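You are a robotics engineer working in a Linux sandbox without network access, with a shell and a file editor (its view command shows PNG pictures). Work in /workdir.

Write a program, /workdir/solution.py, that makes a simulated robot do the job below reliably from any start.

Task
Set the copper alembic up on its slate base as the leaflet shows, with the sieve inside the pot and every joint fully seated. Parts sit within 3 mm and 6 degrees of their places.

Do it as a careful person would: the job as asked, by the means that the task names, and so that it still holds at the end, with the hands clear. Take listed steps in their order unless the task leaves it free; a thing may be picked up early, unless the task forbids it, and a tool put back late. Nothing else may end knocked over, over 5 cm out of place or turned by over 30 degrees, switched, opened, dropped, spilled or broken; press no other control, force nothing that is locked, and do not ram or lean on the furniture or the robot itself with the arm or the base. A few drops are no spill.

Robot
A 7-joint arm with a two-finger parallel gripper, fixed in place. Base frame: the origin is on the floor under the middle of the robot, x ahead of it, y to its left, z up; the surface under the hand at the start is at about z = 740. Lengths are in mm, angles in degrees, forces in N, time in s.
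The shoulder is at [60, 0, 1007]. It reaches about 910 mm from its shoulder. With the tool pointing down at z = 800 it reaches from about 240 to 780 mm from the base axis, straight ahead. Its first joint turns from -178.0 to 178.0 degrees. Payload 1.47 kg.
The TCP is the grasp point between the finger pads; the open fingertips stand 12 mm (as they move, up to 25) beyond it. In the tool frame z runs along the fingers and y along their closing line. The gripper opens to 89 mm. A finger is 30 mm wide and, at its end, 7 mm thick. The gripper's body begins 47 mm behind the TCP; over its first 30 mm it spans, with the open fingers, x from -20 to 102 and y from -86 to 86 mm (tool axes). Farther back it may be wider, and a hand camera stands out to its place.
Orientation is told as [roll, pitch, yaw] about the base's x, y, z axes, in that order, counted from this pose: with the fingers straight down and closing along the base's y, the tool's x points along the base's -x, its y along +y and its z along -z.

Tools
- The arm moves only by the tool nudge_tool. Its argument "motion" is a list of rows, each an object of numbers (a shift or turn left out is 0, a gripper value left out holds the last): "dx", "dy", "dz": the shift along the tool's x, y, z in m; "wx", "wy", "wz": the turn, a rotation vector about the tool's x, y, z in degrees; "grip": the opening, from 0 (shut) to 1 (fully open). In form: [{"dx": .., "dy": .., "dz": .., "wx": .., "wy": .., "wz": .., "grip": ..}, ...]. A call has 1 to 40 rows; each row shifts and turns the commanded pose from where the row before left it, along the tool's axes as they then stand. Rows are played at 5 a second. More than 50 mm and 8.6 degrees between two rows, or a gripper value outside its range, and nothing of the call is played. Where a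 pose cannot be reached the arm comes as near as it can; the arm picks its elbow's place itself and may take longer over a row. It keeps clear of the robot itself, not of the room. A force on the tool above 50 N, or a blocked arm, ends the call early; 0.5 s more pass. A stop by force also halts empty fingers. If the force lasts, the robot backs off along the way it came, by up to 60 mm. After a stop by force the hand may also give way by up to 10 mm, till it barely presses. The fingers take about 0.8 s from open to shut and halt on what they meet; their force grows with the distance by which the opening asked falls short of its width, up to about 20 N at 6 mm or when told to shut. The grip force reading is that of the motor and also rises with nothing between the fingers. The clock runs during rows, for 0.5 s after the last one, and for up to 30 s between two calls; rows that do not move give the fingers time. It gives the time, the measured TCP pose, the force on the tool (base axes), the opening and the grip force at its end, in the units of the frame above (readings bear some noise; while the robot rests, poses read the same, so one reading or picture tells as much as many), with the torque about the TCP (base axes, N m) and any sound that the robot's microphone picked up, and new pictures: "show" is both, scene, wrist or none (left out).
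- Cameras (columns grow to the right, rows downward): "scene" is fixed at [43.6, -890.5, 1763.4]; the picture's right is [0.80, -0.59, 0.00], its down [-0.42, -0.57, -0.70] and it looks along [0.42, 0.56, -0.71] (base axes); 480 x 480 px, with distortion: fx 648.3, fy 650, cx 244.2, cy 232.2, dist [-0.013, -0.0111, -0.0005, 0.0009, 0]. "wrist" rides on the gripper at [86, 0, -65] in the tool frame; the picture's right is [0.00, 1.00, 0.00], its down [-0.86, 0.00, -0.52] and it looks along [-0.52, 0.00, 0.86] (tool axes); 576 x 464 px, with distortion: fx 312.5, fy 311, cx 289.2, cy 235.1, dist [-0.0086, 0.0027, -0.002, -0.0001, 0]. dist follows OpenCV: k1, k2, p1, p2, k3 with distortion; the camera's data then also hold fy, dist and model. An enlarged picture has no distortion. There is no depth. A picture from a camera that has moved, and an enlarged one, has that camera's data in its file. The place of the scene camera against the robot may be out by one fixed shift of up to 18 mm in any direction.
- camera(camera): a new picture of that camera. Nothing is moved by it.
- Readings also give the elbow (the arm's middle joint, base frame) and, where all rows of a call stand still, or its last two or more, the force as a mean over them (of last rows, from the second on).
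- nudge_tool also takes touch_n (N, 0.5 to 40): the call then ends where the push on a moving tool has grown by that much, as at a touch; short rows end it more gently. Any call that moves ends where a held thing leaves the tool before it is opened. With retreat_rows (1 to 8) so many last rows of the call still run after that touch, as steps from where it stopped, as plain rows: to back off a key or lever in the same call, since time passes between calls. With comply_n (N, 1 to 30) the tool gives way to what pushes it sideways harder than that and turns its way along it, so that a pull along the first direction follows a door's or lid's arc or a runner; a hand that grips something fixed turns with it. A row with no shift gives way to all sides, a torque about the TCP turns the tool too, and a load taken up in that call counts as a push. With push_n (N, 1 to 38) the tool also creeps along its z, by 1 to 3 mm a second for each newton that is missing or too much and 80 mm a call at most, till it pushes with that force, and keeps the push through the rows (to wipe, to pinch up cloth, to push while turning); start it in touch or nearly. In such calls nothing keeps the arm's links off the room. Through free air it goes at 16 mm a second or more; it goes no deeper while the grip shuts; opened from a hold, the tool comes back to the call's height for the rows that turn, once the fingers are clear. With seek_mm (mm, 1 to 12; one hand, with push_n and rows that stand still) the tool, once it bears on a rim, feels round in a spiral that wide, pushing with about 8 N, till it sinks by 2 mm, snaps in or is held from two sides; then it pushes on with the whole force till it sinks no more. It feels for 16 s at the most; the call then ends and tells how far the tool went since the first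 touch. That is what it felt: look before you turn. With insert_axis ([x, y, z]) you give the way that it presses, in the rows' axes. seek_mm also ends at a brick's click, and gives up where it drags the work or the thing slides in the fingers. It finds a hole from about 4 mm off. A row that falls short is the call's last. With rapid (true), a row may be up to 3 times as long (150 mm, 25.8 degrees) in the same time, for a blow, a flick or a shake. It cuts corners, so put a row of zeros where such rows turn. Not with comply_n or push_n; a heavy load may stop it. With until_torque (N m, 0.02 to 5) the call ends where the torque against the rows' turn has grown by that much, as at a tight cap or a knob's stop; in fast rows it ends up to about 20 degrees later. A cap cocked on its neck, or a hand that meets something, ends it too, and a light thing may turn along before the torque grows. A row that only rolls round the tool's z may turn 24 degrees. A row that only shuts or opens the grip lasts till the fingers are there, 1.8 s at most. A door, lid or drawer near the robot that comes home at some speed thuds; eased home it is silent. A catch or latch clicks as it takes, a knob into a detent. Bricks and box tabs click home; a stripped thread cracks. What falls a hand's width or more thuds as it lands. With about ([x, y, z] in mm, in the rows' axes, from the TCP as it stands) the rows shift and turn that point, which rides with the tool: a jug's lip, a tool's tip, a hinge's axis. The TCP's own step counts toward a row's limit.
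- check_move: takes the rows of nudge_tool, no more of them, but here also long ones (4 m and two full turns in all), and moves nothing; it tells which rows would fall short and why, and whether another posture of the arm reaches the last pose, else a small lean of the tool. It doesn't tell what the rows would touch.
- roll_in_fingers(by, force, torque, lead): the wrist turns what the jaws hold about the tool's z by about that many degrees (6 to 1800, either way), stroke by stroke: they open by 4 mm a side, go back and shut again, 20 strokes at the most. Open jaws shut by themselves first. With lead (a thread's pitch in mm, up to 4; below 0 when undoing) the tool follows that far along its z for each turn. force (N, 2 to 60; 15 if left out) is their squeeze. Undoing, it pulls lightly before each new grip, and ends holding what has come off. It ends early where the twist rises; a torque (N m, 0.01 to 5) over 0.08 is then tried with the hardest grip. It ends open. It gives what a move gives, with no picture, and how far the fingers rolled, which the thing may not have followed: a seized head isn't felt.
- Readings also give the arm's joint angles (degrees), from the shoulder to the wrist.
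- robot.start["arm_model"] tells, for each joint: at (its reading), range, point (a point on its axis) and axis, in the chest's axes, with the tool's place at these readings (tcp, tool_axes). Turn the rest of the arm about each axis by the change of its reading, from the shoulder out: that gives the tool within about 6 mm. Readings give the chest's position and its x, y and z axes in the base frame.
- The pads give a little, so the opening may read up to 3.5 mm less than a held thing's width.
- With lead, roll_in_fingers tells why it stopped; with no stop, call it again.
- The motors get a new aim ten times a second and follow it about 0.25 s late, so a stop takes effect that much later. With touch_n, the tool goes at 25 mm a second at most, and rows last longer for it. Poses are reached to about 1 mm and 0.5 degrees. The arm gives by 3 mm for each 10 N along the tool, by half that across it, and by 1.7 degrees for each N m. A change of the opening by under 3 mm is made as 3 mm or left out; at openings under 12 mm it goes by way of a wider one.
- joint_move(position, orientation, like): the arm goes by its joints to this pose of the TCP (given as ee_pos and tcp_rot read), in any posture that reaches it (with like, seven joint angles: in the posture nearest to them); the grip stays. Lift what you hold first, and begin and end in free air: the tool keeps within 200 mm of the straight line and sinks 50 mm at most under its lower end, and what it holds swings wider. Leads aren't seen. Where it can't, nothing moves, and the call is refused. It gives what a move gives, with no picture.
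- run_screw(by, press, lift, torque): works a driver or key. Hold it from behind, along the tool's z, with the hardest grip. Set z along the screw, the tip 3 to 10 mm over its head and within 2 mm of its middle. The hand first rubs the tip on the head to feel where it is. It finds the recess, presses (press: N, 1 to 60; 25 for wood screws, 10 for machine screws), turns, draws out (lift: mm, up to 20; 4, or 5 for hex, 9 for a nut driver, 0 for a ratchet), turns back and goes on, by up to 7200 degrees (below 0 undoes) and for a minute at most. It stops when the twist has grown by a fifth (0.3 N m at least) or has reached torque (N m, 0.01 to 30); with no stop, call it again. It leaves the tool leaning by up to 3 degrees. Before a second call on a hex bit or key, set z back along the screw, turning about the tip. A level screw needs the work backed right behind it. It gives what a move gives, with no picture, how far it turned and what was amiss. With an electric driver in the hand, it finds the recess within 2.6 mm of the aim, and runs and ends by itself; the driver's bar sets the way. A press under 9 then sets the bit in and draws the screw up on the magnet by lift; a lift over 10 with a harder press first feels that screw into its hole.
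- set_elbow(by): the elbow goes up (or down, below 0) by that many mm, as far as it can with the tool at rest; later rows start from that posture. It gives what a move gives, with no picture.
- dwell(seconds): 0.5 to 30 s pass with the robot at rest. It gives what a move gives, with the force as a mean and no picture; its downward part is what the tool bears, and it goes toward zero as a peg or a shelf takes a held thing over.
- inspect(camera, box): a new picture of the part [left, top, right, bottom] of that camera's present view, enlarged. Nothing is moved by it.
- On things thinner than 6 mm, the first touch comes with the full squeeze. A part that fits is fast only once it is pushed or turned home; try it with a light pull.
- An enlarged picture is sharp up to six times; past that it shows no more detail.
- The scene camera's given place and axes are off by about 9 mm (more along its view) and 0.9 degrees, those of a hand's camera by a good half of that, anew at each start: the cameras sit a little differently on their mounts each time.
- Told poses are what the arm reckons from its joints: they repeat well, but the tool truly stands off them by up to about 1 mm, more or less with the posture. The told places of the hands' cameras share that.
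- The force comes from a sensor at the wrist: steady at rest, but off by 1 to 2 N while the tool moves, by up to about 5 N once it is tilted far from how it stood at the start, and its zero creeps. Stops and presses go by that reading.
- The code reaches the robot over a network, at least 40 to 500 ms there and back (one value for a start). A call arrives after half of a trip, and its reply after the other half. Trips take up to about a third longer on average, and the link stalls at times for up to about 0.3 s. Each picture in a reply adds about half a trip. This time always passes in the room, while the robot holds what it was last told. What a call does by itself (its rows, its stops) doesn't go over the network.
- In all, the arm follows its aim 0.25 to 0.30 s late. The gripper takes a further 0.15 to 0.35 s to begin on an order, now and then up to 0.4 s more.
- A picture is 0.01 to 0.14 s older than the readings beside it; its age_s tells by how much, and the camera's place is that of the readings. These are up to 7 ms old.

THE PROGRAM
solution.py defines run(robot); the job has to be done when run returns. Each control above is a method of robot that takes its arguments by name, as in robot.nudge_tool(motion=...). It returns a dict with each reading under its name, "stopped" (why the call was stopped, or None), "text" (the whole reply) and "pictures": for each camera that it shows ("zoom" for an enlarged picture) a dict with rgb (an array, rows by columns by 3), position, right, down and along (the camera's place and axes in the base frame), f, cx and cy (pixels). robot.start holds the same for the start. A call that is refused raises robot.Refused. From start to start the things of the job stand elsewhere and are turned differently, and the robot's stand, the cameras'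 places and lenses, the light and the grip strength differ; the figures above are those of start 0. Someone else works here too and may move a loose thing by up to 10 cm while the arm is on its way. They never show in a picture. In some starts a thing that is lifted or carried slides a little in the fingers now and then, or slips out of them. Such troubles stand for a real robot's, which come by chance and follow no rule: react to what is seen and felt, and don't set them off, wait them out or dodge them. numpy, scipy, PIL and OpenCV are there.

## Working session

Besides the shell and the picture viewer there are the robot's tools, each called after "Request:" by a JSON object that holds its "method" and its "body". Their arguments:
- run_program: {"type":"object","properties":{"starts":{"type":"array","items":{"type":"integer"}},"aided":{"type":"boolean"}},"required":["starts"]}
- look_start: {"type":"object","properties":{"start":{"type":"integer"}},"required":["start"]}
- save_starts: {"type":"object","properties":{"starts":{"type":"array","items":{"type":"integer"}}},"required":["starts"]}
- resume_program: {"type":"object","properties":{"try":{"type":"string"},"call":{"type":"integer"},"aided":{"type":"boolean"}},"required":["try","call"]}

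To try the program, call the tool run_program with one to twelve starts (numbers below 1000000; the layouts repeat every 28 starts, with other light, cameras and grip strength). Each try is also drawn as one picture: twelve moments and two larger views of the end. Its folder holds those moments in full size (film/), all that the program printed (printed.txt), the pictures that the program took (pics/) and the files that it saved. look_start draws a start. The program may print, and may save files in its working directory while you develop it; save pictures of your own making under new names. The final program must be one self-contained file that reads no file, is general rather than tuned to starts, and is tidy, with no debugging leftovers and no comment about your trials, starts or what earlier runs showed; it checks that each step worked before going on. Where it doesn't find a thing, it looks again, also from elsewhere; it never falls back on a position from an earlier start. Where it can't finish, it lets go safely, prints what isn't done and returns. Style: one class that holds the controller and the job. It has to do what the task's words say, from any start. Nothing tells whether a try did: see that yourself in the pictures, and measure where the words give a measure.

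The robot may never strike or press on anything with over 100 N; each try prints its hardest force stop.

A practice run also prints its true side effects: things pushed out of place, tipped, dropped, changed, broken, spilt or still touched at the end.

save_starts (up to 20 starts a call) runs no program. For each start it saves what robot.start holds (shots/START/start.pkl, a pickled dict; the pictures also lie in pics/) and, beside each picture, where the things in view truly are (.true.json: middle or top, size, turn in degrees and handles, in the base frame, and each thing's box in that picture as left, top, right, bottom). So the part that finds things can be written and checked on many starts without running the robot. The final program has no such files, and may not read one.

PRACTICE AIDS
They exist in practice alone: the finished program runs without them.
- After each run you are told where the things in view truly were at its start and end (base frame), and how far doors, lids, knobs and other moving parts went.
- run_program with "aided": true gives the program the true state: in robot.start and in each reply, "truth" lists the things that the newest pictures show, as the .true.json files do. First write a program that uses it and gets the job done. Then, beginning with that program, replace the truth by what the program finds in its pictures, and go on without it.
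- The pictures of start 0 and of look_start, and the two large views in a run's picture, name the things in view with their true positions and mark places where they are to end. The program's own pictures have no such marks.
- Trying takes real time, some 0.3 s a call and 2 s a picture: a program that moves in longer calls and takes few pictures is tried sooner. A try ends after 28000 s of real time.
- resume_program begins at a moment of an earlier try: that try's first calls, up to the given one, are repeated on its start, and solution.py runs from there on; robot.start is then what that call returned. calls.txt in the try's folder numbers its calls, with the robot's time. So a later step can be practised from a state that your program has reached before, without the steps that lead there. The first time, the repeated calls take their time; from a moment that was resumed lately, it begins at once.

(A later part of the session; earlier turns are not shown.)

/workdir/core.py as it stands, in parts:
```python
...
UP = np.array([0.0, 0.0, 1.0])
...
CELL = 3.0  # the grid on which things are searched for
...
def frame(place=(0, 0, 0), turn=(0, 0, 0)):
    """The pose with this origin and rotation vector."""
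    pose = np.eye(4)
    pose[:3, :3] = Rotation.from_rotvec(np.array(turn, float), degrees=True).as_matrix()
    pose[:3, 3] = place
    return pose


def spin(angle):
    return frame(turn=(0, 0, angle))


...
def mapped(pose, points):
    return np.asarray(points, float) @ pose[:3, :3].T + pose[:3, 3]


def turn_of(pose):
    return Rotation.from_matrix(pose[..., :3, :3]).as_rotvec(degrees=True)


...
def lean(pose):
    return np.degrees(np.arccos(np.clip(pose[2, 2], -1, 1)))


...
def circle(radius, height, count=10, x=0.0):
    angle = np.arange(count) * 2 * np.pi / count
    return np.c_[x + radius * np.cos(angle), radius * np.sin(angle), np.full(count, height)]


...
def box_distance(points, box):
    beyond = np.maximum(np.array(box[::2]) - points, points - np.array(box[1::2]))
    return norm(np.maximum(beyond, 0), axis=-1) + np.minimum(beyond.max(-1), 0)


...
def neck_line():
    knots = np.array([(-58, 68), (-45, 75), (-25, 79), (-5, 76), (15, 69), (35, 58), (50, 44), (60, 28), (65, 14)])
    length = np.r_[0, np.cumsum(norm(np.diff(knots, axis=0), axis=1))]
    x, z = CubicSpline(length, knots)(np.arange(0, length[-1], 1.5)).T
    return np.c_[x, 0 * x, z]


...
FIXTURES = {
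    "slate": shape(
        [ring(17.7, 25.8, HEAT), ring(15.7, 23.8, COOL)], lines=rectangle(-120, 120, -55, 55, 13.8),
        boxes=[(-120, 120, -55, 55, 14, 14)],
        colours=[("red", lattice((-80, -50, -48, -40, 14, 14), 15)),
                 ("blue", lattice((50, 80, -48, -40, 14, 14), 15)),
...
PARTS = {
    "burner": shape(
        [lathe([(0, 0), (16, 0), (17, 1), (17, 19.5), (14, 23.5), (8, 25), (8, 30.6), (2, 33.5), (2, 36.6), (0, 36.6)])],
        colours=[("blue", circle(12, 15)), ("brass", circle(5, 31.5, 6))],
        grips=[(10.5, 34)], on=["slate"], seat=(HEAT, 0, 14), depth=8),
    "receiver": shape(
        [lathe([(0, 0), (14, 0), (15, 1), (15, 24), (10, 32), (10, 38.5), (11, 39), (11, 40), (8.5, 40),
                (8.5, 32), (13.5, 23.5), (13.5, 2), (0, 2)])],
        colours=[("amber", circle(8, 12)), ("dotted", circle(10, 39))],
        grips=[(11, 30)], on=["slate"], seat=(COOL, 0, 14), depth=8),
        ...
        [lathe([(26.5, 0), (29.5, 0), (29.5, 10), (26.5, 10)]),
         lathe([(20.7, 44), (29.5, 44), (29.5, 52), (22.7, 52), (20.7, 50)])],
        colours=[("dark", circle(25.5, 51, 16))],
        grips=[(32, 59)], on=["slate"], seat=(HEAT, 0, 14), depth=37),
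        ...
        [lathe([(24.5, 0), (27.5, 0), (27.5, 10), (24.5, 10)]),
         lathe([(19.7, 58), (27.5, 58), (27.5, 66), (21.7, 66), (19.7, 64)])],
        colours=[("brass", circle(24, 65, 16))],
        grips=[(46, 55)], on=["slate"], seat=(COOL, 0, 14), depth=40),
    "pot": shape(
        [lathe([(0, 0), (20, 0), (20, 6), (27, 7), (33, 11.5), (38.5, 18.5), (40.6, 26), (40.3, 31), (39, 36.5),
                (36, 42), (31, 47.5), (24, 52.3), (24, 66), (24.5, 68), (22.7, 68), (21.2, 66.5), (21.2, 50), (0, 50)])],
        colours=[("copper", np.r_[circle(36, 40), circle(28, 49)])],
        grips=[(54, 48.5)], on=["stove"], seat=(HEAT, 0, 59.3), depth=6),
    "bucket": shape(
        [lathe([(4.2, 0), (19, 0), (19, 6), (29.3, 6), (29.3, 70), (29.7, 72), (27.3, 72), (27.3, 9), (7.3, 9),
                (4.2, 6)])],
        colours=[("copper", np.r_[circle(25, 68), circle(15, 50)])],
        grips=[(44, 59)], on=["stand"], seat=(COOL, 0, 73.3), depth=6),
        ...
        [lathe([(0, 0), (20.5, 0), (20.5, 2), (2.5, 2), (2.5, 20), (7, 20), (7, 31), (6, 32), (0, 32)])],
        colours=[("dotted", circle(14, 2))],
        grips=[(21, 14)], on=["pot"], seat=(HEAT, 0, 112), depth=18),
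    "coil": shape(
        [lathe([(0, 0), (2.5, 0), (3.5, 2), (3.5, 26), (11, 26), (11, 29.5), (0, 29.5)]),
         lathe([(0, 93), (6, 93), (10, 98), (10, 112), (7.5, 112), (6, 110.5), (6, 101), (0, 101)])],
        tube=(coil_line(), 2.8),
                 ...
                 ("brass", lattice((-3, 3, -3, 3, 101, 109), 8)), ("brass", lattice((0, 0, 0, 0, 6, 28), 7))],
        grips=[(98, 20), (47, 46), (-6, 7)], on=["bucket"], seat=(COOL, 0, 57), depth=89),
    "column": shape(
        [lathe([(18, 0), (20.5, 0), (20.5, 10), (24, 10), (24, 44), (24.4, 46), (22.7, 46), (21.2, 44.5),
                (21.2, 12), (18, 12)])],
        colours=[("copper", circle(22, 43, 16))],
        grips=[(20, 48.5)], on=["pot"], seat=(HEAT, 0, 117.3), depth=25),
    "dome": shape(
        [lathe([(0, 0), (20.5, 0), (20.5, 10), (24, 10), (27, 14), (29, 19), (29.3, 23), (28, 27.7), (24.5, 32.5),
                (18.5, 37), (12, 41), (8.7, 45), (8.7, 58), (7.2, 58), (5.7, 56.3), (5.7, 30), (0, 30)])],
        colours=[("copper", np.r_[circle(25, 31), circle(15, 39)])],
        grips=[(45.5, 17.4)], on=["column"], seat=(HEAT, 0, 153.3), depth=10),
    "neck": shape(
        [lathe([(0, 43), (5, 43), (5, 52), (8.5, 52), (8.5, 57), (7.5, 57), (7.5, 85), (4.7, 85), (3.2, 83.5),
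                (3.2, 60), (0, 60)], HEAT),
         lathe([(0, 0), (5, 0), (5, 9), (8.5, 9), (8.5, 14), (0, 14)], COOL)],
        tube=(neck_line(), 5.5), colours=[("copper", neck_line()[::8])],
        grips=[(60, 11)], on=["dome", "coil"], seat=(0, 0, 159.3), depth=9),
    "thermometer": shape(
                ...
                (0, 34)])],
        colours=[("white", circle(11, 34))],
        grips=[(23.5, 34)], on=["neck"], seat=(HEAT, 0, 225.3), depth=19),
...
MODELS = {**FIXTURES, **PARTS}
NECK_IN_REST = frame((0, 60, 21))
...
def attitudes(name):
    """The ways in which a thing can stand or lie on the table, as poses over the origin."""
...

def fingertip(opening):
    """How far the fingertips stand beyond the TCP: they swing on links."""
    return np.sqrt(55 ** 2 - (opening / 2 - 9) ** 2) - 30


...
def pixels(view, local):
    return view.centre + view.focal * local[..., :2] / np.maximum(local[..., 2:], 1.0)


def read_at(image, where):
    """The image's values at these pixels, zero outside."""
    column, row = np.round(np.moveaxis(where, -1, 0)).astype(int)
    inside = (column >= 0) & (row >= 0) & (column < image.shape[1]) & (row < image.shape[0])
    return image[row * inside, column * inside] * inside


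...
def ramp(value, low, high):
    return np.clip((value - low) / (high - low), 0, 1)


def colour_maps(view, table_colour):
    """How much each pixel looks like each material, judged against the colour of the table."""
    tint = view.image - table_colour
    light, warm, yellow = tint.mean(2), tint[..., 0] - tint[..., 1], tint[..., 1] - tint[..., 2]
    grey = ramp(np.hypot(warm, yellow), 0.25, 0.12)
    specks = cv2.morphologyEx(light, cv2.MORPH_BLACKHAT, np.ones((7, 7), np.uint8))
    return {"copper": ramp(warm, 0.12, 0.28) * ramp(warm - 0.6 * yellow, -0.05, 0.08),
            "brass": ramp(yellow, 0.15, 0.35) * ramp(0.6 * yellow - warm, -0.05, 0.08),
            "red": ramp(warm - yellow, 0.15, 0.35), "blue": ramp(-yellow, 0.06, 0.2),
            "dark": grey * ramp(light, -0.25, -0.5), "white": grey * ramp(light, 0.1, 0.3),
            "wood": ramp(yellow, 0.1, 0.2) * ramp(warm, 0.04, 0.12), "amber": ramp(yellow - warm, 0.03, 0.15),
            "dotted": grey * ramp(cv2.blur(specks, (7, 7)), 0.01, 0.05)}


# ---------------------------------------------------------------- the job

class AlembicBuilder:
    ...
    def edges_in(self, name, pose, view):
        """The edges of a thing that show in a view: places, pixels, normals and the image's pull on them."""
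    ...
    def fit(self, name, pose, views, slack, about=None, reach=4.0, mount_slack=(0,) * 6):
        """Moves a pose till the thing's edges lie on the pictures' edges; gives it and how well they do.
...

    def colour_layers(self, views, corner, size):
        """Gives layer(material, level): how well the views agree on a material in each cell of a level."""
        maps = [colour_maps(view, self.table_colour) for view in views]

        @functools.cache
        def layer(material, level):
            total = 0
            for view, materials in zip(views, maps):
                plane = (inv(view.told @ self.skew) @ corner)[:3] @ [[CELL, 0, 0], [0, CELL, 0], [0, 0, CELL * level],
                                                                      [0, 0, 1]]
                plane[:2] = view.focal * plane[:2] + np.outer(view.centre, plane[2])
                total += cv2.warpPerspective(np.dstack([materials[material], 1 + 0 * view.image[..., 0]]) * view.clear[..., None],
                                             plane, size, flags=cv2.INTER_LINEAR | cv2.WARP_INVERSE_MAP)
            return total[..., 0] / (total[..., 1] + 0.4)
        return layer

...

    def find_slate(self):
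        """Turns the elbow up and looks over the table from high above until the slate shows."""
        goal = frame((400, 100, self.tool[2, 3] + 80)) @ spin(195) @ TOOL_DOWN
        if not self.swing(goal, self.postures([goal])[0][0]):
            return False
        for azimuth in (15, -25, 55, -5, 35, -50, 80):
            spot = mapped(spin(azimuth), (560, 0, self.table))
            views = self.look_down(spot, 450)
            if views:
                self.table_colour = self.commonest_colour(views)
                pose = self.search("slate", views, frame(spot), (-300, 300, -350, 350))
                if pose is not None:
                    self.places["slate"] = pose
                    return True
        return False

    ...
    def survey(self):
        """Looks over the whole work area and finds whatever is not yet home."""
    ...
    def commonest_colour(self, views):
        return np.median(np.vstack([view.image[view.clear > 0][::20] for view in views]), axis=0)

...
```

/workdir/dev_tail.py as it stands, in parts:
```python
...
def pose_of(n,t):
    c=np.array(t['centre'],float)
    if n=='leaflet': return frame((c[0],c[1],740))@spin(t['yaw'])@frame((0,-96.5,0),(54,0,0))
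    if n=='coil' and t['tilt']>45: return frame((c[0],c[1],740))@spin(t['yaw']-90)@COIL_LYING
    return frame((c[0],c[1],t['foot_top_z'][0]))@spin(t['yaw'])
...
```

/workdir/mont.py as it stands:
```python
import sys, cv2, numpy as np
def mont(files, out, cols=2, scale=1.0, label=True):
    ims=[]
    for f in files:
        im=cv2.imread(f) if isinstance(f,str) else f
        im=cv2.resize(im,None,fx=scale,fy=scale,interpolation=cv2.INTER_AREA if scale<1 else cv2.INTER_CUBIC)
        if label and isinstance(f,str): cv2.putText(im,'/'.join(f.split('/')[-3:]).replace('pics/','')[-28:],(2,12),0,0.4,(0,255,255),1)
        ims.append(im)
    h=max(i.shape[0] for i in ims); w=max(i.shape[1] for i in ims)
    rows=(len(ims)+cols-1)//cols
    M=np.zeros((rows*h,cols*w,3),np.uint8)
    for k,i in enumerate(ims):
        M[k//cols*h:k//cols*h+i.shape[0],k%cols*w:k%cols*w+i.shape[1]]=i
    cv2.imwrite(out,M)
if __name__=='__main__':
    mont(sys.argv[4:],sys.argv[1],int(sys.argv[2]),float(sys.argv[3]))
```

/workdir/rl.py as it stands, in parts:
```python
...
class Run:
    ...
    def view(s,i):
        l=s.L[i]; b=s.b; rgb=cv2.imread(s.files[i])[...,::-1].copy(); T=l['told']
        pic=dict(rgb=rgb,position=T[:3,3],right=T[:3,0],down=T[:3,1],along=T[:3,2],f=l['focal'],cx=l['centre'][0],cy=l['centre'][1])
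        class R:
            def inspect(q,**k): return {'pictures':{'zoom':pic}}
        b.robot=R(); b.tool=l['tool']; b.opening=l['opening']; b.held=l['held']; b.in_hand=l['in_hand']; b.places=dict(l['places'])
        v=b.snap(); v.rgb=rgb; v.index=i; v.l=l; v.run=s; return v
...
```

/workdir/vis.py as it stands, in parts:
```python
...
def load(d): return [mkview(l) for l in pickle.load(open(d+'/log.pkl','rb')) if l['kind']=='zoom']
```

```bash
cd /workdir && python3 - <<'E'
s=open('core.py').read()
def rep(a,b,n=1):
    global s
    assert s.count(a)>=1,a
    s=s.replace(a,b) if n==0 else s.replace(a,b,n)
i=s.index("    def colour_layers("); j=s.index("    def find_slate(self):")
s=s[:i]+'''    def ground(self, origin, area):
        """A grid of points over the area (x0, x1, y0, y1), on the table or on what stands flat there."""
        grid = np.meshgrid(np.arange(*area[:2], CELL), np.arange(*area[2:], CELL), 0)
        points = mapped(origin, np.concatenate(grid, -1))
        for name, height in (("slate", 14), ("rest", 30)):
            if name in self.places:
                local = mapped(inv(self.places[name]), points)
                points[box_distance(local[..., :2], MODELS[name].bounds[:4]) < 0, 2] += height
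        return points

    def colour_layers(self, views, ground):
        """Gives layer(material, level): how well the views agree on a material that many cells over the ground."""
        maps = [colour_maps(view, self.table_colour) for view in views]

        @functools.cache
        def sight(level):
            spots = [pixels(view, mapped(inv(view.told @ self.skew), ground + UP * CELL * level)) for view in views]
            spots = [cv2.convertMaps(where.astype(np.float32), None, cv2.CV_16SC2) for where in spots]
            return spots, sum(cv2.remap(view.clear, *where, cv2.INTER_LINEAR) for view, where in zip(views, spots))

        @functools.cache
        def layer(material, level):
            spots, count = sight(level)
            total = sum(cv2.remap(shown[material], *where, cv2.INTER_LINEAR) for shown, where in zip(maps, spots))
            return total / (count + np.float32(0.5))
        return layer

    def candidates(self, name, layer, ground, origin):
        """The poses at which a thing's colours show best, unlike one another and clear of what is known."""
        model, peaks, chosen = MODELS[name], [], []
        for pose in attitudes(name):
            score = 1.0
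            for material, points in model.colours:
                cells = np.round(mapped(pose, points) / CELL).astype(int)
                score *= np.mean([np.roll(layer(material, z), (-y, -x), (0, 1)) for x, y, z in cells], axis=0)
            score = cv2.GaussianBlur(score ** (1 / len(model.colours)), (0, 0), 0.6)
            for y, x in np.argwhere((score > 0.2) & (score == cv2.dilate(score, np.ones((9, 9))))):
                peaks.append((score[y, x] * likelihood(name, pose), ground[y, x], pose))
        peaks.sort(key=lambda peak: -peak[0])
        for score, spot, pose in peaks[:400]:
            pose = frame(spot - origin[:3, 3]) @ origin @ pose
            if len(chosen) < 7 and score > 0.6 * peaks[0][0] and not self.taken(name, pose) and not any(
                    alike(name, pose, other) for _, other in chosen):
                chosen.append((score, pose))
        return chosen

    def taken(self, name, pose):
        """Whether something known stands where this pose puts the thing."""
        for other, place in self.places.items():
            if other in PARTS or other == "leaflet":
                for a, at_a, b, at_b in ((name, pose, other, place), (other, place, name, pose)):
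                    if box_distance(mapped(inv(at_b) @ at_a, MODELS[a].middle), MODELS[b].bounds) < 0:
                        return name in PARTS
        return False

    def verify(self, name, pose, views, colour):
        """Fits a candidate to the views that show it; gives its merit and the fitted pose."""
        middle = mapped(pose, MODELS[name].middle)
        views = [view for view in views if read_at(view.clear, pixels(view, mapped(inv(view.told @ self.skew), middle)))
                 or name in FIXTURES]
        if name in FIXTURES or name == "neck":
            about, slack = frame(middle), (5, 5, 0, 0, 0, 3)
        elif 20 < lean(pose) < 160:
            about, slack = pose @ frame(MODELS[name].middle), (4, 4, 4, 6, 6, 100 * (name == "coil"))
        else:
            about, slack = frame(middle), (4, 4, 0, 0, 0, 0)
        pose, support = self.fit(name, pose, views, slack, about, reach=7)
        return support * colour, pose, support

'''+s[j:]
rep('''def fingertip(''','''def likelihood(name, pose):
    """A part is more likely to stand than to lie."""
    return 1.0 if lean(pose) < 20 or name in ("coil", "neck") else 0.85


def alike(name, first, second):
    """Whether two poses of a thing are near enough for a fit to lead from one to the other."""
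    change, middle = inv(first) @ second, MODELS[name].middle
    turn = lean(change) if name in PARTS and name != "neck" else norm(turn_of(change))
    return turn < 35 and norm(mapped(change, middle) - middle) < 15


def fingertip(''')
i=s.index('    return {"copper": ramp(warm'); j=s.index("# ---------------------------------------------------------------- the job")
s=s[:i]+'''    steps = cv2.morphologyEx(view.image, cv2.MORPH_GRADIENT, np.ones((3, 3), np.uint8))
    maps = {"copper": ramp(warm, 0.12, 0.28) * ramp(warm - 0.6 * yellow, -0.05, 0.08),
            "brass": ramp(yellow, 0.15, 0.35) * ramp(0.6 * yellow - warm, -0.05, 0.08),
            "wood": ramp(yellow, 0.1, 0.2) * ramp(warm, 0.04, 0.12), "amber": ramp(yellow - warm, 0.03, 0.15),
            "red": ramp(warm - yellow, 0.15, 0.35), "blue": ramp(-yellow, 0.06, 0.2),
            "dark": grey * ramp(light, -0.25, -0.5), "white": grey * ramp(light, 0.1, 0.3),
            "dotted": grey * ramp(cv2.blur(specks, (7, 7)), 0.01, 0.05), "edge": ramp(norm(steps, axis=2), 0.08, 0.3)}
    return {material: np.float32(shown * view.clear) for material, shown in maps.items()}


'''+s[j:]
rep('colours=[("blue", circle(12, 15)), ("brass", circle(5, 31.5, 6))]','colours=[("blue", circle(12, 15)), ("brass", circle(5, 31.5, 6)), ("edge", circle(16, 20))]')
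rep('("dotted", circle(10, 39))]','("edge", circle(10, 39))]')
rep('colours=[("dark", circle(25.5, 51, 16))]','colours=[("dark", circle(25.5, 51, 16)), ("edge", np.r_[circle(29.5, 51, 16), circle(21, 51)])]')
rep('colours=[("brass", circle(24, 65, 16))]','colours=[("brass", circle(24, 65, 16)), ("edge", np.r_[circle(27.5, 65, 16), circle(20, 65)])]')
rep('colours=[("copper", np.r_[circle(36, 40), circle(28, 49)])]','colours=[("copper", np.r_[circle(36, 38), circle(28, 49)]), ("edge", np.r_[circle(40.5, 29), circle(23, 68)])]')
rep('colours=[("copper", np.r_[circle(25, 68), circle(15, 50)])]','colours=[("copper", np.r_[circle(25, 68), circle(22, 30)]), ("edge", circle(28.5, 72, 16))]')
rep('colours=[("dotted", circle(14, 2))]','colours=[("dotted", circle(14, 2)), ("edge", np.r_[circle(20, 2), circle(7, 32, 6)])]')
rep('colours=[("copper", circle(22, 43, 16))]','colours=[("copper", circle(21, 40, 16)), ("edge", circle(23.5, 46, 16))]')
rep('colours=[("copper", np.r_[circle(25, 31), circle(15, 39)])]','colours=[("copper", np.r_[circle(25, 29), circle(15, 39)]), ("edge", np.r_[circle(29, 23), circle(7, 58, 6)])]')
rep('colours=[("white", circle(11, 34))]','colours=[("white", circle(11, 34)), ("edge", circle(17, 33.5))]')
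open('core.py','w').write(s)
E
cat > t11.py <<'E'
from rl import *
import glob,time,sys
ALL=sorted(glob.glob('runs/012*'))+['runs/009_start4','runs/010_start0','runs/010_start2','runs/010_start20']
def truepose(n,T,sl):
    if n=='rest': return pose_of('neck',T['neck'])@inv(NECK_IN_REST)
    if n=='slate': return sl
    if n not in T: return None
    if n=='leaflet': return frame((*T[n]['centre'][:2],740))@spin(T[n]['yaw'])@frame((0,-98,0))
    return pose_of(n,T[n])
def one(d):
    r=Run(d); T={}
    V=r.survey()
    for l in r.L[:V[-1].index+1]: T.update(l['truth'])
    b=r.b; b.table_colour=b.commonest_colour(V); sl=r.end['slate']; b.places={'slate':sl}
    t=time.time(); out=d[-7:]
    for names in (['rest','leaflet'],[n for n in PARTS if n!='neck']):
      g=b.ground(sl,(-540,450,-240,360)); layer=b.colour_layers(V,g)
      for n in names:
        C=b.candidates(n,layer,g,sl); tp=truepose(n,T,sl)
        R=[(*b.verify(n,p,V,c),c,k) for k,(c,p) in enumerate(C[:3 if n in FIXTURES else 9])]
        R.sort(key=lambda x:-x[0])
        if n in FIXTURES: b.places[n]=R[0][1]
        if tp is None: continue
        m=MODELS[n].middle
        good=[x for x in R if alike(n,x[1],tp)]; bad=[x for x in R if not alike(n,x[1],tp)]
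        out+=f' |{n[:4]} '+(f'#{good[0][4]} u{good[0][2]*100:.0f} c{good[0][3]*100:.0f} e{norm((mapped(good[0][1],m)-mapped(tp,m))):.0f}' if good else 'NONE')+(f' x{bad[0][2]*100:.0f},{bad[0][3]*100:.0f}' if bad else '')
    return out+f' {time.time()-t:.0f}s'
if __name__=='__main__':
    import multiprocessing as mp
    cv2.setNumThreads(1)
    for o in mp.Pool(2).imap(one,ALL): print(o,flush=True)
E
OMP_NUM_THREADS=1 OPENBLAS_NUM_THREADS=1 python3 t11.py
```

```text
_start1 |rest #0 u66 c85 e1 x27,53 |leaf #0 u77 c68 e1 |burn #0 u73 c59 e0 x48,44 |rece #0 u75 c70 e0 x64,61 |stov #0 u77 c68 e1 x66,63 |stan #0 u73 c63 e1 x50,60 |pot #0 u82 c70 e1 x64,53 |buck #0 u70 c65 e1 x46,57 |siev #6 u52 c52 e0 x62,65 |coil #0 u80 c66 e2 x66,57 |colu #0 u81 c70 e1 x58,68 |dome #0 u82 c74 e1 x64,64 |ther #5 u71 c46 e1 x84,55 11s
start10 |rest #0 u66 c85 e1 x34,56 |leaf #0 u81 c73 e1 |burn #0 u73 c61 e1 x52,44 |rece #0 u77 c67 e2 x67,64 |stov #0 u80 c70 e1 x65,62 |stan #0 u74 c59 e1 x49,56 |pot #0 u77 c62 e1 x58,54 |buck #0 u76 c60 e1 x49,57 |siev NONE x77,60 |coil #0 u83 c62 e1 x70,53 |colu #0 u81 c75 e1 x77,66 |dome #0 u81 c74 e2 x71,66 |ther #0 u69 c64 e1 x74,58 10s
start14 |rest #0 u65 c84 e1 x30,56 |leaf #0 u79 c69 e1 x24,45 |burn #0 u73 c59 e1 x50,46 |rece #0 u83 c69 e1 x75,56 |stov #0 u77 c58 e1 x65,57 |stan #0 u73 c59 e1 x62,47 |pot #0 u74 c66 e1 x57,55 |buck #0 u72 c72 e0 x42,58 |siev #0 u54 c65 e0 x62,64 |coil #0 u79 c63 e2 x67,56 |colu #0 u79 c73 e1 x59,70 |dome #0 u83 c70 e1 x55,61 |ther #0 u78 c70 e0 x68,52 11s
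start16 |rest #0 u64 c83 e0 x23,53 |leaf #0 u81 c77 e1 |burn #0 u70 c60 e1 x50,48 |rece #0 u76 c70 e1 x70,55 |stov #0 u74 c62 e1 x63,58 |stan #0 u75 c62 e1 x62,51 |pot #0 u81 c72 e0 x59,57 |buck #0 u72 c63 e0 x44,57 |siev #1 u52 c61 e1 x61,66 |coil #0 u80 c73 e2 x63,62 |colu #0 u81 c72 e1 x66,68 |dome #0 u82 c69 e1 x61,66 |ther #0 u84 c66 e1 x83,52 11s
start18 |rest #0 u63 c85 e2 x21,58 |leaf #0 u85 c77 e1 x33,55 |burn #0 u76 c59 e2 x43,44 |rece #0 u79 c74 e2 x75,57 |stov #0 u82 c68 e1 x69,63 |stan #1 u75 c56 e1 x52,59 |pot #0 u83 c63 e1 x67,53 |buck #0 u73 c64 e1 x56,61 |siev #0 u74 c73 e2 x64,68 |coil NONE x51,32 |colu NONE x71,77 |dome #0 u81 c73 e2 x60,63 |ther #0 u78 c65 e2 x81,52 13s
start23 |rest #0 u67 c78 e3 x25,50 |leaf #0 u87 c75 e3 |burn #0 u78 c61 e3 x54,51 |rece NONE x78,58 |stov #1 u81 c60 e3 x71,63 |stan #0 u78 c52 e3 x50,51 |pot #0 u84 c76 e3 x59,58 |buck NONE x50,59 |siev #0 u80 c77 e3 x62,60 |coil #0 u84 c70 e3 x69,61 |colu #1 u82 c73 e3 x59,68 |dome #0 u85 c73 e3 x65,66 |ther #0 u76 c60 e3 x68,49 11s
start26 |rest #0 u63 c83 e1 x12,62 |leaf #0 u85 c76 e3 x11,47 |burn #0 u72 c59 e1 x55,49 |rece #0 u74 c65 e2 x63,62 |stov #0 u77 c69 e1 x67,63 |stan #0 u73 c65 e1 x48,57 |pot #0 u75 c70 e2 x54,52 |buck #0 u70 c60 e2 x29,57 |siev #1 u47 c58 e2 x61,58 |coil #0 u77 c63 e3 x58,53 |colu #0 u80 c75 e1 x62,65 |dome NONE x50,65 |ther #0 u67 c64 e0 x79,57 11s
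_start3 |rest #0 u65 c78 e2 x16,51 |leaf #0 u82 c75 e2 |burn #0 u76 c56 e2 x54,46 |rece #0 u78 c73 e2 x58,61 |stov #0 u78 c68 e2 x67,59 |stan #1 u73 c52 e2 x49,55 |pot #0 u77 c65 e2 x61,51 |buck #0 u78 c63 e2 x57,54 |siev #1 u67 c57 e2 x61,63 |coil #0 u83 c69 e3 x64,58 |colu #1 u80 c71 e2 x64,69 |dome #0 u80 c72 e2 x67,68 |ther #0 u72 c61 e2 x71,59 11s
_start5 |rest #0 u66 c81 e1 x18,51 |leaf #0 u86 c71 e2 |burn #0 u78 c57 e2 x55,51 |rece #2 u77 c64 e1 x63,63 |stov #0 u82 c63 e1 x68,58 |stan #0 u78 c63 e1 x52,55 |pot #0 u88 c73 e2 x63,57 |buck #0 u75 c66 e2 x55,60 |siev #0 u67 c75 e2 x63,66 |coil #0 u85 c71 e1 x70,60 |colu #0 u82 c75 e1 x62,73 |dome #0 u86 c73 e1 x67,66 |ther #0 u81 c63 e1 x82,56 11s
_start7 |rest #0 u60 c84 e1 x18,61 |leaf #0 u84 c71 e1 x28,55 |burn #0 u73 c59 e1 x49,50 |rece #0 u77 c66 e1 x77,55 |stov #0 u77 c63 e1 x66,61 |stan #0 u70 c65 e1 x61,45 |pot #0 u77 c69 e1 x53,54 |buck #1 u67 c58 e1 x47,59 |siev #1 u58 c57 e1 x60,63 |coil NONE x50,32 |colu #0 u80 c74 e1 x66,73 |dome #0 u82 c73 e1 x55,61 |ther #0 u76 c64 e1 x62,47 13s
_start4 |rest #0 u63 c81 e1 x22,53 |leaf #0 u77 c76 e2 |burn #0 u68 c57 e0 x56,49 |rece #1 u74 c65 e2 x64,67 |stov #0 u75 c72 e1 x65,63 |stan #0 u71 c61 e1 x46,56 |pot #0 u81 c70 e1 x58,56 |buck #0 u72 c63 e2 x35,61 |siev #1 u60 c62 e1 x60,64 |coil #0 u78 c70 e1 x63,52 |colu #5 u81 c67 e2 x53,72 |dome #0 u82 c69 e2 x69,63 |ther #0 u73 c61 e2 x81,53 12s
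_start0 |rest #0 u52 c79 e1 x16,51 |leaf #0 u66 c74 e2 |burn #0 u64 c53 e2 x50,42 |rece #0 u68 c71 e4 x58,61 |stov #0 u66 c60 e3 x62,58 |stan #0 u65 c60 e1 x56,43 |pot #0 u77 c71 e2 x55,57 |buck NONE x49,58 |siev NONE x58,55 |coil #1 u62 c57 e13 x65,65 |colu #1 u71 c67 e1 x54,69 |dome #0 u73 c68 e1 x62,60 |ther #0 u78 c61 e1 x65,58 13s
_start2 |rest #0 u65 c80 e2 x16,53 |leaf #0 u81 c68 e1 x29,42 |burn #0 u75 c57 e2 x55,43 |rece #0 u73 c72 e2 x77,55 |stov #0 u79 c69 e2 x62,62 |stan #0 u74 c65 e2 x48,55 |pot #0 u83 c71 e2 x58,56 |buck NONE x51,60 |siev #5 u52 c51 e2 x61,61 |coil #0 u77 c59 e3 x65,49 |colu #0 u80 c76 e2 x58,69 |dome #0 u81 c74 e2 x67,65 |ther #0 u68 c59 e2 x64,56 11s
start20 |rest #0 u66 c80 e1 x28,51 |leaf #0 u85 c76 e1 x17,46 |burn #0 u74 c60 e1 x54,48 |rece #0 u77 c67 e1 x79,58 |stov #0 u79 c67 e1 x66,62 |stan #0 u76 c62 e1 x52,55 |pot #0 u82 c69 e1 x64,56 |buck #0 u73 c67 e1 x57,59 |siev #1 u47 c58 e1 x60,62 |coil #0 u80 c63 e1 x66,53 |colu #1 u78 c68 e1 x58,70 |dome #2 u86 c65 e0 x65,62 |ther #0 u78 c65 e1 x67,57 11s
```

```bash
cd /workdir && cat > t12.py <<'E'
from t11 import *
ims=[]
for d,n in (('012_start18','column'),('012_start23','receiver'),('012_start23','bucket'),('012_start26','dome'),('010_start0','bucket'),('010_start0','sieve'),('010_start0','coil'),('010_start2','bucket')):
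    r=Run('runs/'+d); V=r.survey(); sl=r.end['slate']
    pos=[tuple(np.round(mapped(inv(sl),l['truth'][n]['centre']))) for l in r.L[:V[-1].index+1] if n in l['truth']]
    T={}
    for l in r.L[:V[-1].index+1]: T.update(l['truth'])
    c=T[n]['centre']
    print(d,n,list(dict.fromkeys([tuple(map(int,p)) for p in pos])),[int(read_at(v.clear,pixels(v,mapped(inv(v.told@r.b.skew),c)))) for v in V])
E
python3 t12.py
```

```text
012_start18 column [(-76, -155, 23)] [0, 1, 1, 0, 0, 1, 0, 0]
012_start23 receiver [(308, -154, 22)] [1, 0, 0, 0, 0, 0, 0, 0]
012_start23 bucket [(-26, -140, 38)] [0, 1, 1, 0, 0, 0, 0, 0]
012_start26 dome [(-398, 141, 29)] [0, 0, 0, 0, 1, 0, 0, 0]
010_start0 bucket [(324, -135, 37)] [1, 0, 0, 0, 0, 0, 0, 0]
010_start0 sieve [(-10, -135, 17)] [0, 1, 1, 0, 0, 1, 0, 0]
010_start0 coil [(268, -138, 24)] [1, 1, 0, 0, 0, 0, 0, 1]
010_start2 bucket [(284, -142, 37)] [1, 0, 0, 0, 0, 0, 0, 1]
```

```bash
cd /workdir && cat > t13.py <<'E'
from t11 import *
import pickle
def feats(b,n,p,V):
    F=[]
    for v in V:
        if not read_at(v.clear,pixels(v,mapped(inv(v.told@b.skew),mapped(p,MODELS[n].middle)))): continue
        pts,w,nm,sl=b.edges_in(n,p,v)
        if len(pts)<10: continue
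        off=np.linspace(-4,4,17)
        def st(dirn):
            f=lambda sh: cv2.remap(v.image,(w[:,None]+nm[:,None]*off[:,None]+dirn[:,None]*sh).astype(np.float32),None,1,borderMode=cv2.BORDER_REPLICATE)
            return norm(f(.75)-f(-.75),axis=2)
        F.append(np.stack([st(nm),st(np.c_[-nm[:,1],nm[:,0]])],-1))
    return np.vstack(F) if F else None
def one(d):
    r=Run(d); T={}
    V=r.survey()
    for l in r.L[:V[-1].index+1]: T.update(l['truth'])
    b=r.b; b.table_colour=b.commonest_colour(V); sl=r.end['slate']; b.places={'slate':sl}
    out=[]
    for n in ('rest','leaflet'):
        tp=truepose(n,T,sl)
        if tp is not None: b.places[n]=tp
    g=b.ground(sl,(-540,450,-240,360)); layer=b.colour_layers(V,g)
    for n in PARTS:
        if n=='neck': continue
        C=b.candidates(n,layer,g,sl); tp=truepose(n,T,sl)
        if not any(alike(n,p,tp) for c,p in C): C.append((0.5,tp))
        for c,p in C:
            m,p,u=b.verify(n,p,V,c); mid=mapped(p,MODELS[n].middle)
            near=min(T,key=lambda k:norm(np.array(T[k]['centre'])[:2]-mid[:2])+1e3*(k in('slate','leaflet')))
            if norm(np.array(T[near]['centre'])[:2]-mid[:2])>45: near=str(np.round(mapped(inv(sl),mid)[:2]).astype(int))
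            out.append(dict(d=d,n=n,c=c,u=u,p=p,good=alike(n,p,tp),near=near,F=feats(b,n,p,V)))
    return out
if __name__=='__main__':
    import multiprocessing as mp
    cv2.setNumThreads(1)
    pickle.dump(sum(mp.Pool(2).map(one,ALL),[]),open('tmp/cands.pkl','wb'))
E
export OMP_NUM_THREADS=1 OPENBLAS_NUM_THREADS=1; python3 t13.py; cat > t14.py <<'E'
import pickle,numpy as np
from core import *
C=[c for c in pickle.load(open('tmp/cands.pkl','rb')) if c['F'] is not None]
def sat(s,k=.15): return s**2/(s**2+k**2)
def A(F): return sat(F[:,6:11,0]).max(1).mean()
def B(F): a,t=F[:,7:10,0],F[:,7:10,1]; return (a**2/(a**2+8*t**2+.08**2)).max(1).mean()
def Cc(F): a=F[:,7:10,0].max(1); return (sat(a,.08)*(a/(F[:,4:13,0].max(1)+1e-6))**4).mean()
def D(F): a,t=F[:,7:10,0],F[:,7:10,1]; return ((a**2/(a**2+8*t**2+.08**2)).max(1)*(a.max(1)/(F[:,4:13,0].max(1)+1e-6))**4).mean()
def E(F): a,t=F[:,7:10,0],F[:,7:10,1]; return ((a**2/(a**2+25*t**2+.05**2)).max(1)*(a.max(1)/(F[:,5:12,0].max(1)+1e-6))**6).mean()
for n in PARTS:
    if n=='neck': continue
    o=f'{n[:6]:6s}'
    for f in (A,B,Cc,D,E):
        g=[f(c['F']) for c in C if c['n']==n and c['good']]; x=[(f(c['F']),c['near'][:6],round(lean(c['p']))) for c in C if c['n']==n and not c['good']]
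        o+=f' | {min(g):.2f} {np.median(g):.2f} x{np.median([a[0] for a in x]):.2f} {max(x)[0]:.2f}'
    print(o,[a[1:] for a in sorted(x)[::-1][:4]])
E
python3 t14.py
```

```text
burner | 0.64 0.73 x0.45 0.58 | 0.52 0.68 x0.25 0.43 | 0.45 0.60 x0.32 0.43 | 0.32 0.48 x0.14 0.27 | 0.25 0.43 x0.10 0.20 [('burner', 88), ('burner', 84), ('burner', 84), ('burner', 84)]
receiv | 0.68 0.76 x0.58 0.79 | 0.57 0.71 x0.34 0.52 | 0.45 0.54 x0.41 0.55 | 0.32 0.45 x0.21 0.35 | 0.25 0.42 x0.15 0.27 [('sieve', 104), ('[66  1', 100), ('[67  0', 100), ('[66  1', 102)]
stove  | 0.66 0.77 x0.48 0.71 | 0.57 0.73 x0.31 0.65 | 0.39 0.60 x0.32 0.44 | 0.31 0.53 x0.17 0.38 | 0.25 0.49 x0.13 0.35 [('stove', 180), ('stove', 180), ('[-146 ', 107), ('stove', 180)]
stand  | 0.65 0.73 x0.43 0.65 | 0.65 0.74 x0.33 0.63 | 0.49 0.64 x0.27 0.44 | 0.41 0.56 x0.18 0.36 | 0.35 0.52 x0.15 0.32 [('stand', 180), ('stand', 180), ('stand', 180), ('stand', 180)]
pot    | 0.74 0.81 x0.54 0.65 | 0.71 0.80 x0.44 0.61 | 0.48 0.61 x0.40 0.54 | 0.42 0.57 x0.27 0.39 | 0.37 0.53 x0.21 0.32 [('pot', 117), ('pot', 118), ('pot', 110), ('pot', 118)]
bucket | 0.67 0.73 x0.35 0.59 | 0.69 0.73 x0.26 0.51 | 0.45 0.52 x0.29 0.42 | 0.40 0.45 x0.16 0.30 | 0.35 0.43 x0.12 0.25 [('pot', 0), ('pot', 180), ('pot', 83), ('pot', 90)]
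sieve  | 0.46 0.55 x0.57 0.77 | 0.48 0.59 x0.39 0.53 | 0.41 0.51 x0.35 0.51 | 0.31 0.42 x0.22 0.33 | 0.28 0.41 x0.17 0.29 [('[419 -', 114), ('[419 -', 116), ('[-63  ', 0), ('[-62  ', 0)]
coil   | 0.62 0.79 x0.49 0.70 | 0.41 0.57 x0.30 0.48 | 0.48 0.59 x0.36 0.54 | 0.29 0.39 x0.18 0.34 | 0.22 0.30 x0.14 0.26 [('coil', 90), ('coil', 90), ('coil', 89), ('coil', 91)]
column | 0.72 0.80 x0.51 0.77 | 0.66 0.79 x0.27 0.64 | 0.44 0.59 x0.35 0.49 | 0.36 0.52 x0.17 0.40 | 0.30 0.49 x0.12 0.34 [('pot', 0), ('coil', 0), ('pot', 0), ('coil', 0)]
dome   | 0.73 0.82 x0.54 0.71 | 0.61 0.78 x0.33 0.46 | 0.42 0.62 x0.38 0.47 | 0.32 0.57 x0.20 0.31 | 0.25 0.53 x0.14 0.27 [('pot', 0), ('dome', 128), ('dome', 126), ('pot', 64)]
thermo | 0.66 0.76 x0.57 0.84 | 0.66 0.75 x0.43 0.86 | 0.43 0.55 x0.42 0.61 | 0.38 0.50 x0.28 0.56 | 0.35 0.45 x0.22 0.52 [('coffee', 0), ('coffee', 0), ('coffee', 0), ('coffee', 0)]
```

```bash
cd /workdir && cat tomo.py; python3 tomo.py burner receiver stove stand sieve thermometer 2>&1 | tail -8
```

```text
from rl import *
import sys
RUNS=[Run(d) for d in sorted(glob.glob('runs/009_*')+glob.glob('runs/01[0-2]_*')) if glob.glob(d+'/log.pkl')]
def gather(name):
    out=[]
    for r in RUNS:
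        for i,p,k in sightings(r,name):
            v,p2,u=refit(r,name,i,p,k)
            if u>0.35 and len(r.use(v).edges_in(name,p2,v)[0])>60: out.append((v,p2,k))
    return out
def strength(v,cam,pts,tan):
    l=mapped(inv(cam),pts); w=pixels(v,l); a=unit(pixels(v,mapped(inv(cam),pts+0.1*tan))-w); n=np.stack([a[...,1],-a[...,0]],-1)
    f=lambda s:cv2.remap(v.image,(w+s*n).astype(np.float32),None,cv2.INTER_LINEAR,borderMode=cv2.BORDER_REPLICATE)
    st=norm(f(.75)-f(-.75),axis=2); return np.sqrt(st)
def tomo(name,G,K=8,bi=0):
    M=MODELS[name]; b0=M.lathes if bi is None else [M.lathes[j] for j in bi]
    R=max(b.corner[:,0].max() for b in b0)+4; Z0=min(b.corner[:,1].min() for b in b0)-4; Z1=max(b.corner[:,1].max() for b in b0)+4
    rr,zz=np.meshgrid(np.arange(0,R,1/K),np.arange(Z1,Z0,-1/K)); acc=np.zeros(rr.shape); cnt=np.zeros(rr.shape)
    for body in b0:
        feats=np.r_[body.corner,body.walls[:,:2]]; feats=feats[feats[:,0]>0]
        near=np.hypot(rr[...,None]-feats[:,0],zz[...,None]-feats[:,1]); own=near.argmin(2); own[near.min(2)>2.6]=-1
        for v,p,k in G:
            b=v.run.use(v); P,_,_,_=b.edges_in(name,p,v); L=mapped(inv(p),P)-body.origin; cam=v.told@b.skew
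            rz=np.c_[np.hypot(L[:,0],L[:,1]),L[:,2]]; ang=np.arctan2(L[:,1],L[:,0])
            for j,ft in enumerate(feats):
                a=ang[norm(rz-ft,axis=1)<1e-3]
                m=own==j
                if not len(a) or not m.any(): continue
                wall=j>=(body.corner[:,0]>0).sum()
                if not wall: a=a[::3]
                c,s=np.cos(a),np.sin(a); r_,z_=rr[m][:,None],zz[m][:,None]
                pts=np.stack([r_*c,r_*s,z_+0*c],-1)+body.origin
                if wall: nr,nz=body.walls[j-(body.corner[:,0]>0).sum(),2:]; tan=np.stack([-nz*c,-nz*s,nr+0*c],-1)
                else: tan=np.stack([-s,c,0*c],-1)
                S=strength(v,cam,mapped(p,pts),tan@p[:3,:3].T); acc[m]+=S.sum(1); cnt[m]+=S.shape[1]
    E=acc/np.maximum(cnt,1); im=cv2.applyColorMap(np.clip((E-0.1)/0.5*255,0,255).astype(np.uint8),cv2.COLORMAP_INFERNO)
    for r in range(0,int(R),5): im[:,r*K]=im[:,r*K]//2+50; cv2.putText(im,str(r),(r*K+1,10),0,0.33,(255,255,255))
    for z in range(int(np.ceil(Z0/5))*5,int(Z1),5): y=min(int(round((Z1-z)*K)),len(im)-1); im[y]=im[y]//2+50; cv2.putText(im,str(z),(1,y-1),0,0.33,(255,255,255))
    for body in b0:
        for r,z in body.corner: cv2.circle(im,(int(round(r*K)),int(round((Z1-z)*K))),2,(0,255,0),-1)
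    cv2.putText(im,f'{name} {len(G)}',(20,24),0,0.4,(0,255,255)); return im
if __name__=='__main__':
    ims=[]
    for a in sys.argv[1:]:
        n,*bi=a.split(':'); ims.append(tomo(n,gather(n),10,[int(x) for x in bi] or None))
    H=max(i.shape[0] for i in ims); cv2.imwrite('tmp/m.png',np.hstack([np.pad(i,((0,H-len(i)),(0,4),(0,0))) for i in ims]))
```

View /workdir/tmp/m.png

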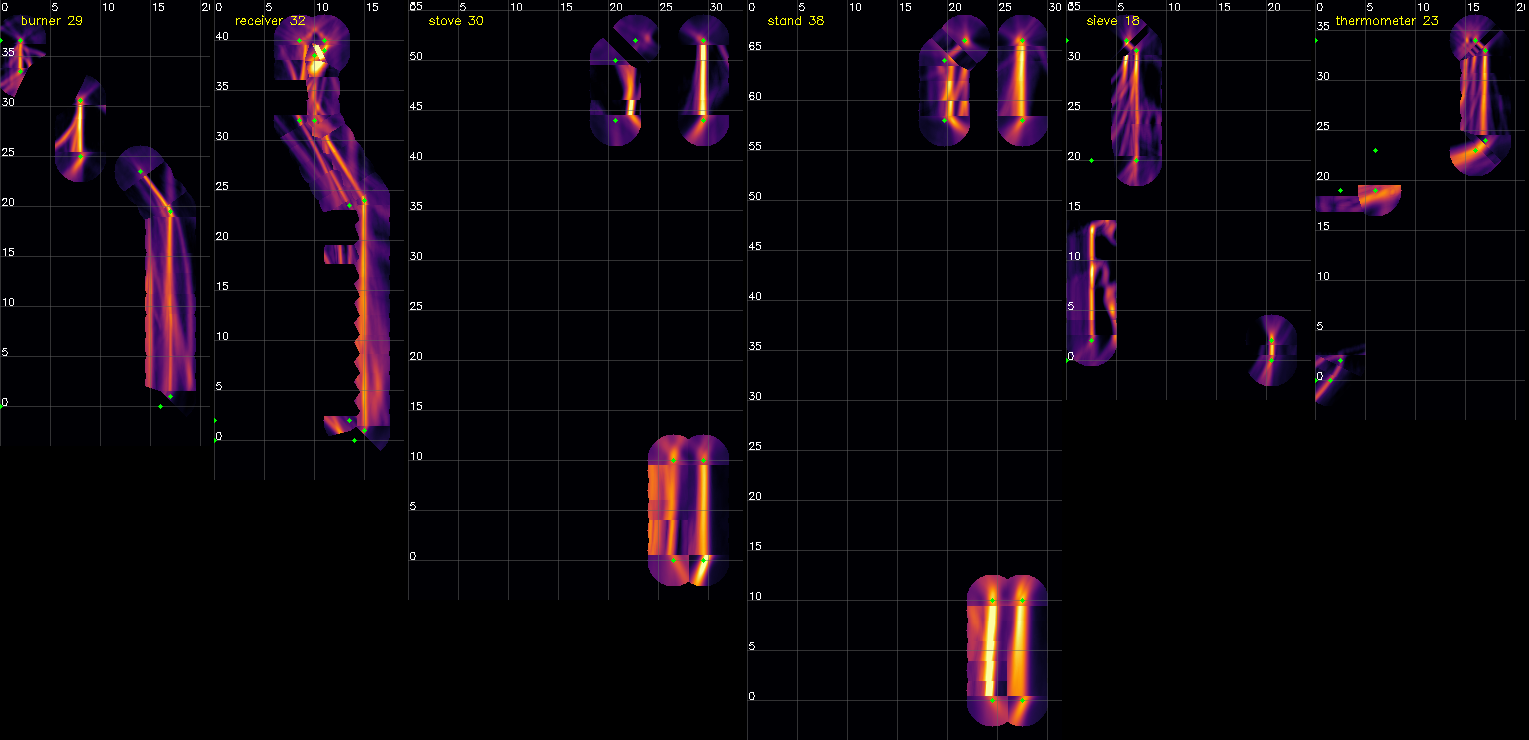

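```bash
cd /workdir && python3 - <<'E'
s=open('core.py').read()
def rep(a,b):
    global s
    assert s.count(a)==1,(a,s.count(a))
    s=s.replace(a,b)
rep("(20.7, 44), (29.5, 44), (29.5, 52), (22.7, 52), (20.7, 50)","(22.2, 44), (29.5, 44), (29.5, 52), (23.9, 52), (22.2, 50.3)")
rep("(19.7, 58), (27.5, 58), (27.5, 66), (21.7, 66), (19.7, 64)","(20.2, 58), (27.5, 58), (27.5, 66), (21.9, 66), (20.2, 64.3)")
rep("""(15, 24), (10, 32), (10, 38.5), (11, 39), (11, 40), (8.5, 40),
                (8.5, 32), (13.5, 23.5), (13.5, 2), (0, 2)]""","""(15, 24), (10.4, 31.5), (10.4, 38), (11, 38.5), (11, 40), (9.1, 40),
                (9.1, 31.5), (13.5, 23.5), (13.5, 2), (0, 2)]""")
rep("(29.3, 70), (29.7, 72), (27.3, 72), (27.3, 9)","(29.4, 72), (27, 72), (27, 9)")
rep("""(0, 0), (20, 0), (20, 6), (27, 7), (33, 11.5), (38.5, 18.5), (40.6, 26), (40.3, 31), (39, 36.5),
                (36, 42), (31, 47.5), (24, 52.3), (24, 66), (24.5, 68), (22.7, 68)""","""(0, 0), (21.5, 0), (21.5, 6), (27, 7), (33.3, 11.5), (38.8, 18.5), (41, 26), (40.7, 31), (39.4, 36.5),
                (36.4, 42), (31.3, 47.7), (24.2, 52.5), (24.2, 68), (22.7, 68)""")
rep("(24, 10), (24, 44), (24.4, 46), (22.7, 46)","(24.2, 10), (24.2, 46), (22.7, 46)")
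rep("""(27, 14), (29, 19), (29.3, 23), (28, 27.7), (24.5, 32.5),
                (18.5, 37), (12, 41), (8.7, 45), (8.7, 58)""","""(27.3, 14), (29.3, 19), (29.6, 23), (28.3, 27.8), (24.8, 32.7),
                (18.7, 37.2), (12.2, 41.2), (9.1, 45), (9.1, 58)""")
rep("grips=[(45.5, 17.4)]","grips=[(45.5, 18.2)]")
open('core.py','w').write(s)
E
python3 tomo.py coil:0 coil:1 neck:0 neck:1 dome pot 2>&1 | tail -8
```

```text
(no output)
```

View /workdir/tmp/m.png

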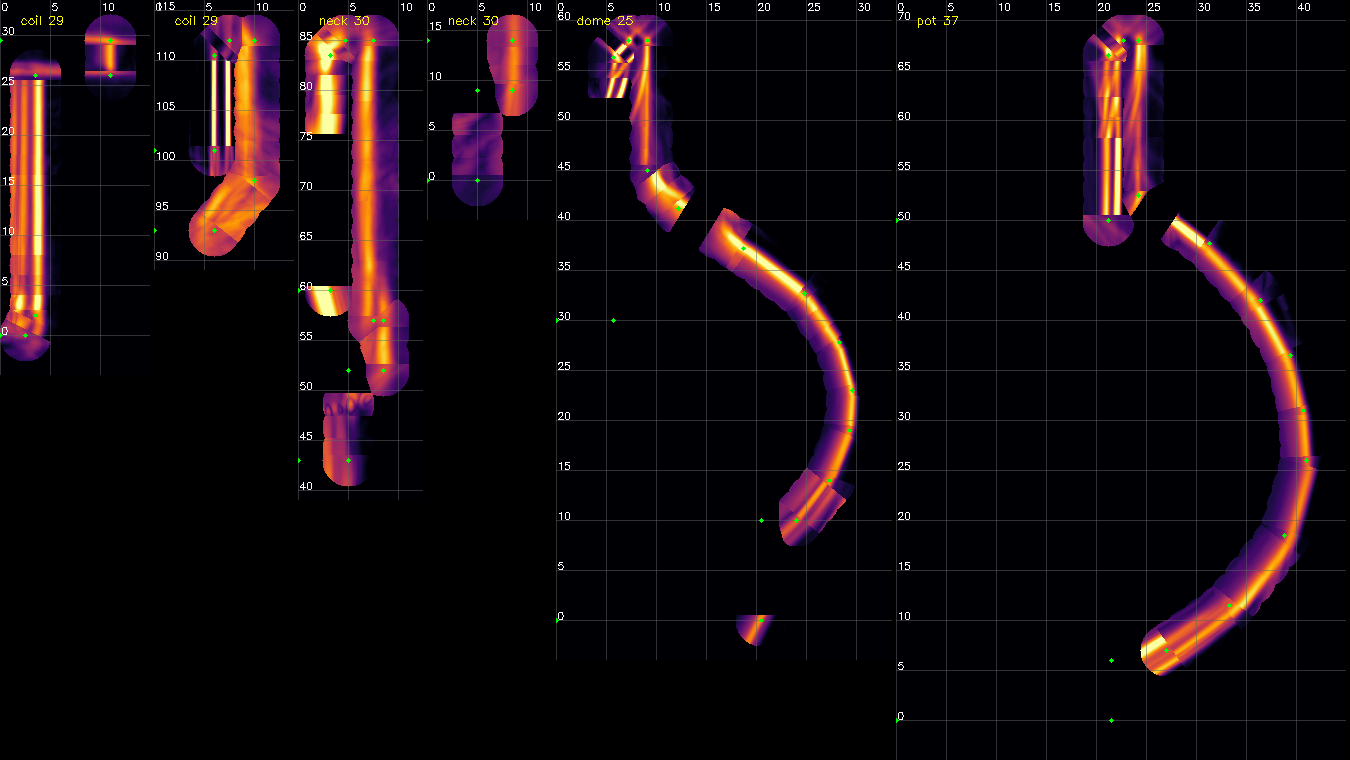

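```bash
cd /workdir && python3 - <<'E'
s=open('core.py').read()
def rep(a,b):
    global s
    assert s.count(a)==1,(a,s.count(a))
    s=s.replace(a,b)
rep("(0, 0), (2.5, 0), (3.5, 2), (3.5, 26)","(0, 0), (2.5, 0), (3.9, 2), (3.9, 26)")
rep("(0, 93), (6, 93), (10, 98), (10, 112), (7.5, 112), (6, 110.5), (6, 101), (0, 101)","(0, 95), (5, 95), (9, 98), (9, 112), (7.4, 112), (5.8, 110.4), (5.8, 101), (0, 101)")
rep("grips=[(98, 20), (47, 46), (-6, 7)]","grips=[(98, 18), (47, 46), (-6, 7.8)]")
rep("(7.5, 57), (7.5, 85), (4.7, 85)","(7, 57), (7, 85), (4.7, 85)")
rep("tube=(neck_line(), 5.5)","tube=(neck_line(), 5.0)")
rep("grips=[(60, 11)]","grips=[(60, 10)]")
open('core.py','w').write(s)
E
python3 rl.py neck 010_start2: 010_start20: ; python3 rl.py coil 010_start2: 010_start20: 010_start0:
```

```text
010_start2 [(91, 'look'), (92, 'look'), (93, 'hand'), (94, 'hand'), (95, 'hand'), (98, 'look'), (104, 'look'), (106, 'extra'), (107, 'extra'), (108, 'extra'), (109, 'extra'), (110, 'extra'), (111, 'extra'), (112, 'extra'), (113, 'extra'), (114, 'extra'), (115, 'extra')]
010_start20 [(95, 'look'), (96, 'look'), (97, 'hand'), (98, 'hand'), (99, 'hand'), (102, 'look'), (108, 'look'), (110, 'extra'), (111, 'extra'), (112, 'extra'), (113, 'extra'), (114, 'extra'), (115, 'extra'), (116, 'extra'), (117, 'extra'), (118, 'extra'), (119, 'extra'), (120, 'extra'), (121, 'extra')]
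010_start2 [(16, 'look'), (17, 'look'), (18, 'hand'), (19, 'hand'), (20, 'hand'), (21, 'look'), (71, 'look'), (72, 'look'), (73, 'hand'), (74, 'hand'), (75, 'hand'), (76, 'look'), (97, 'look'), (106, 'extra'), (107, 'extra'), (108, 'extra'), (109, 'extra'), (110, 'extra'), (111, 'extra'), (112, 'extra'), (113, 'extra'), (114, 'extra'), (115, 'extra')]
010_start20 [(68, 'look'), (69, 'look'), (70, 'hand'), (71, 'hand'), (72, 'hand'), (110, 'extra'), (111, 'extra'), (112, 'extra'), (113, 'extra'), (114, 'extra'), (115, 'extra'), (116, 'extra'), (117, 'extra'), (118, 'extra'), (119, 'extra'), (120, 'extra'), (121, 'extra')]
010_start0 []
```

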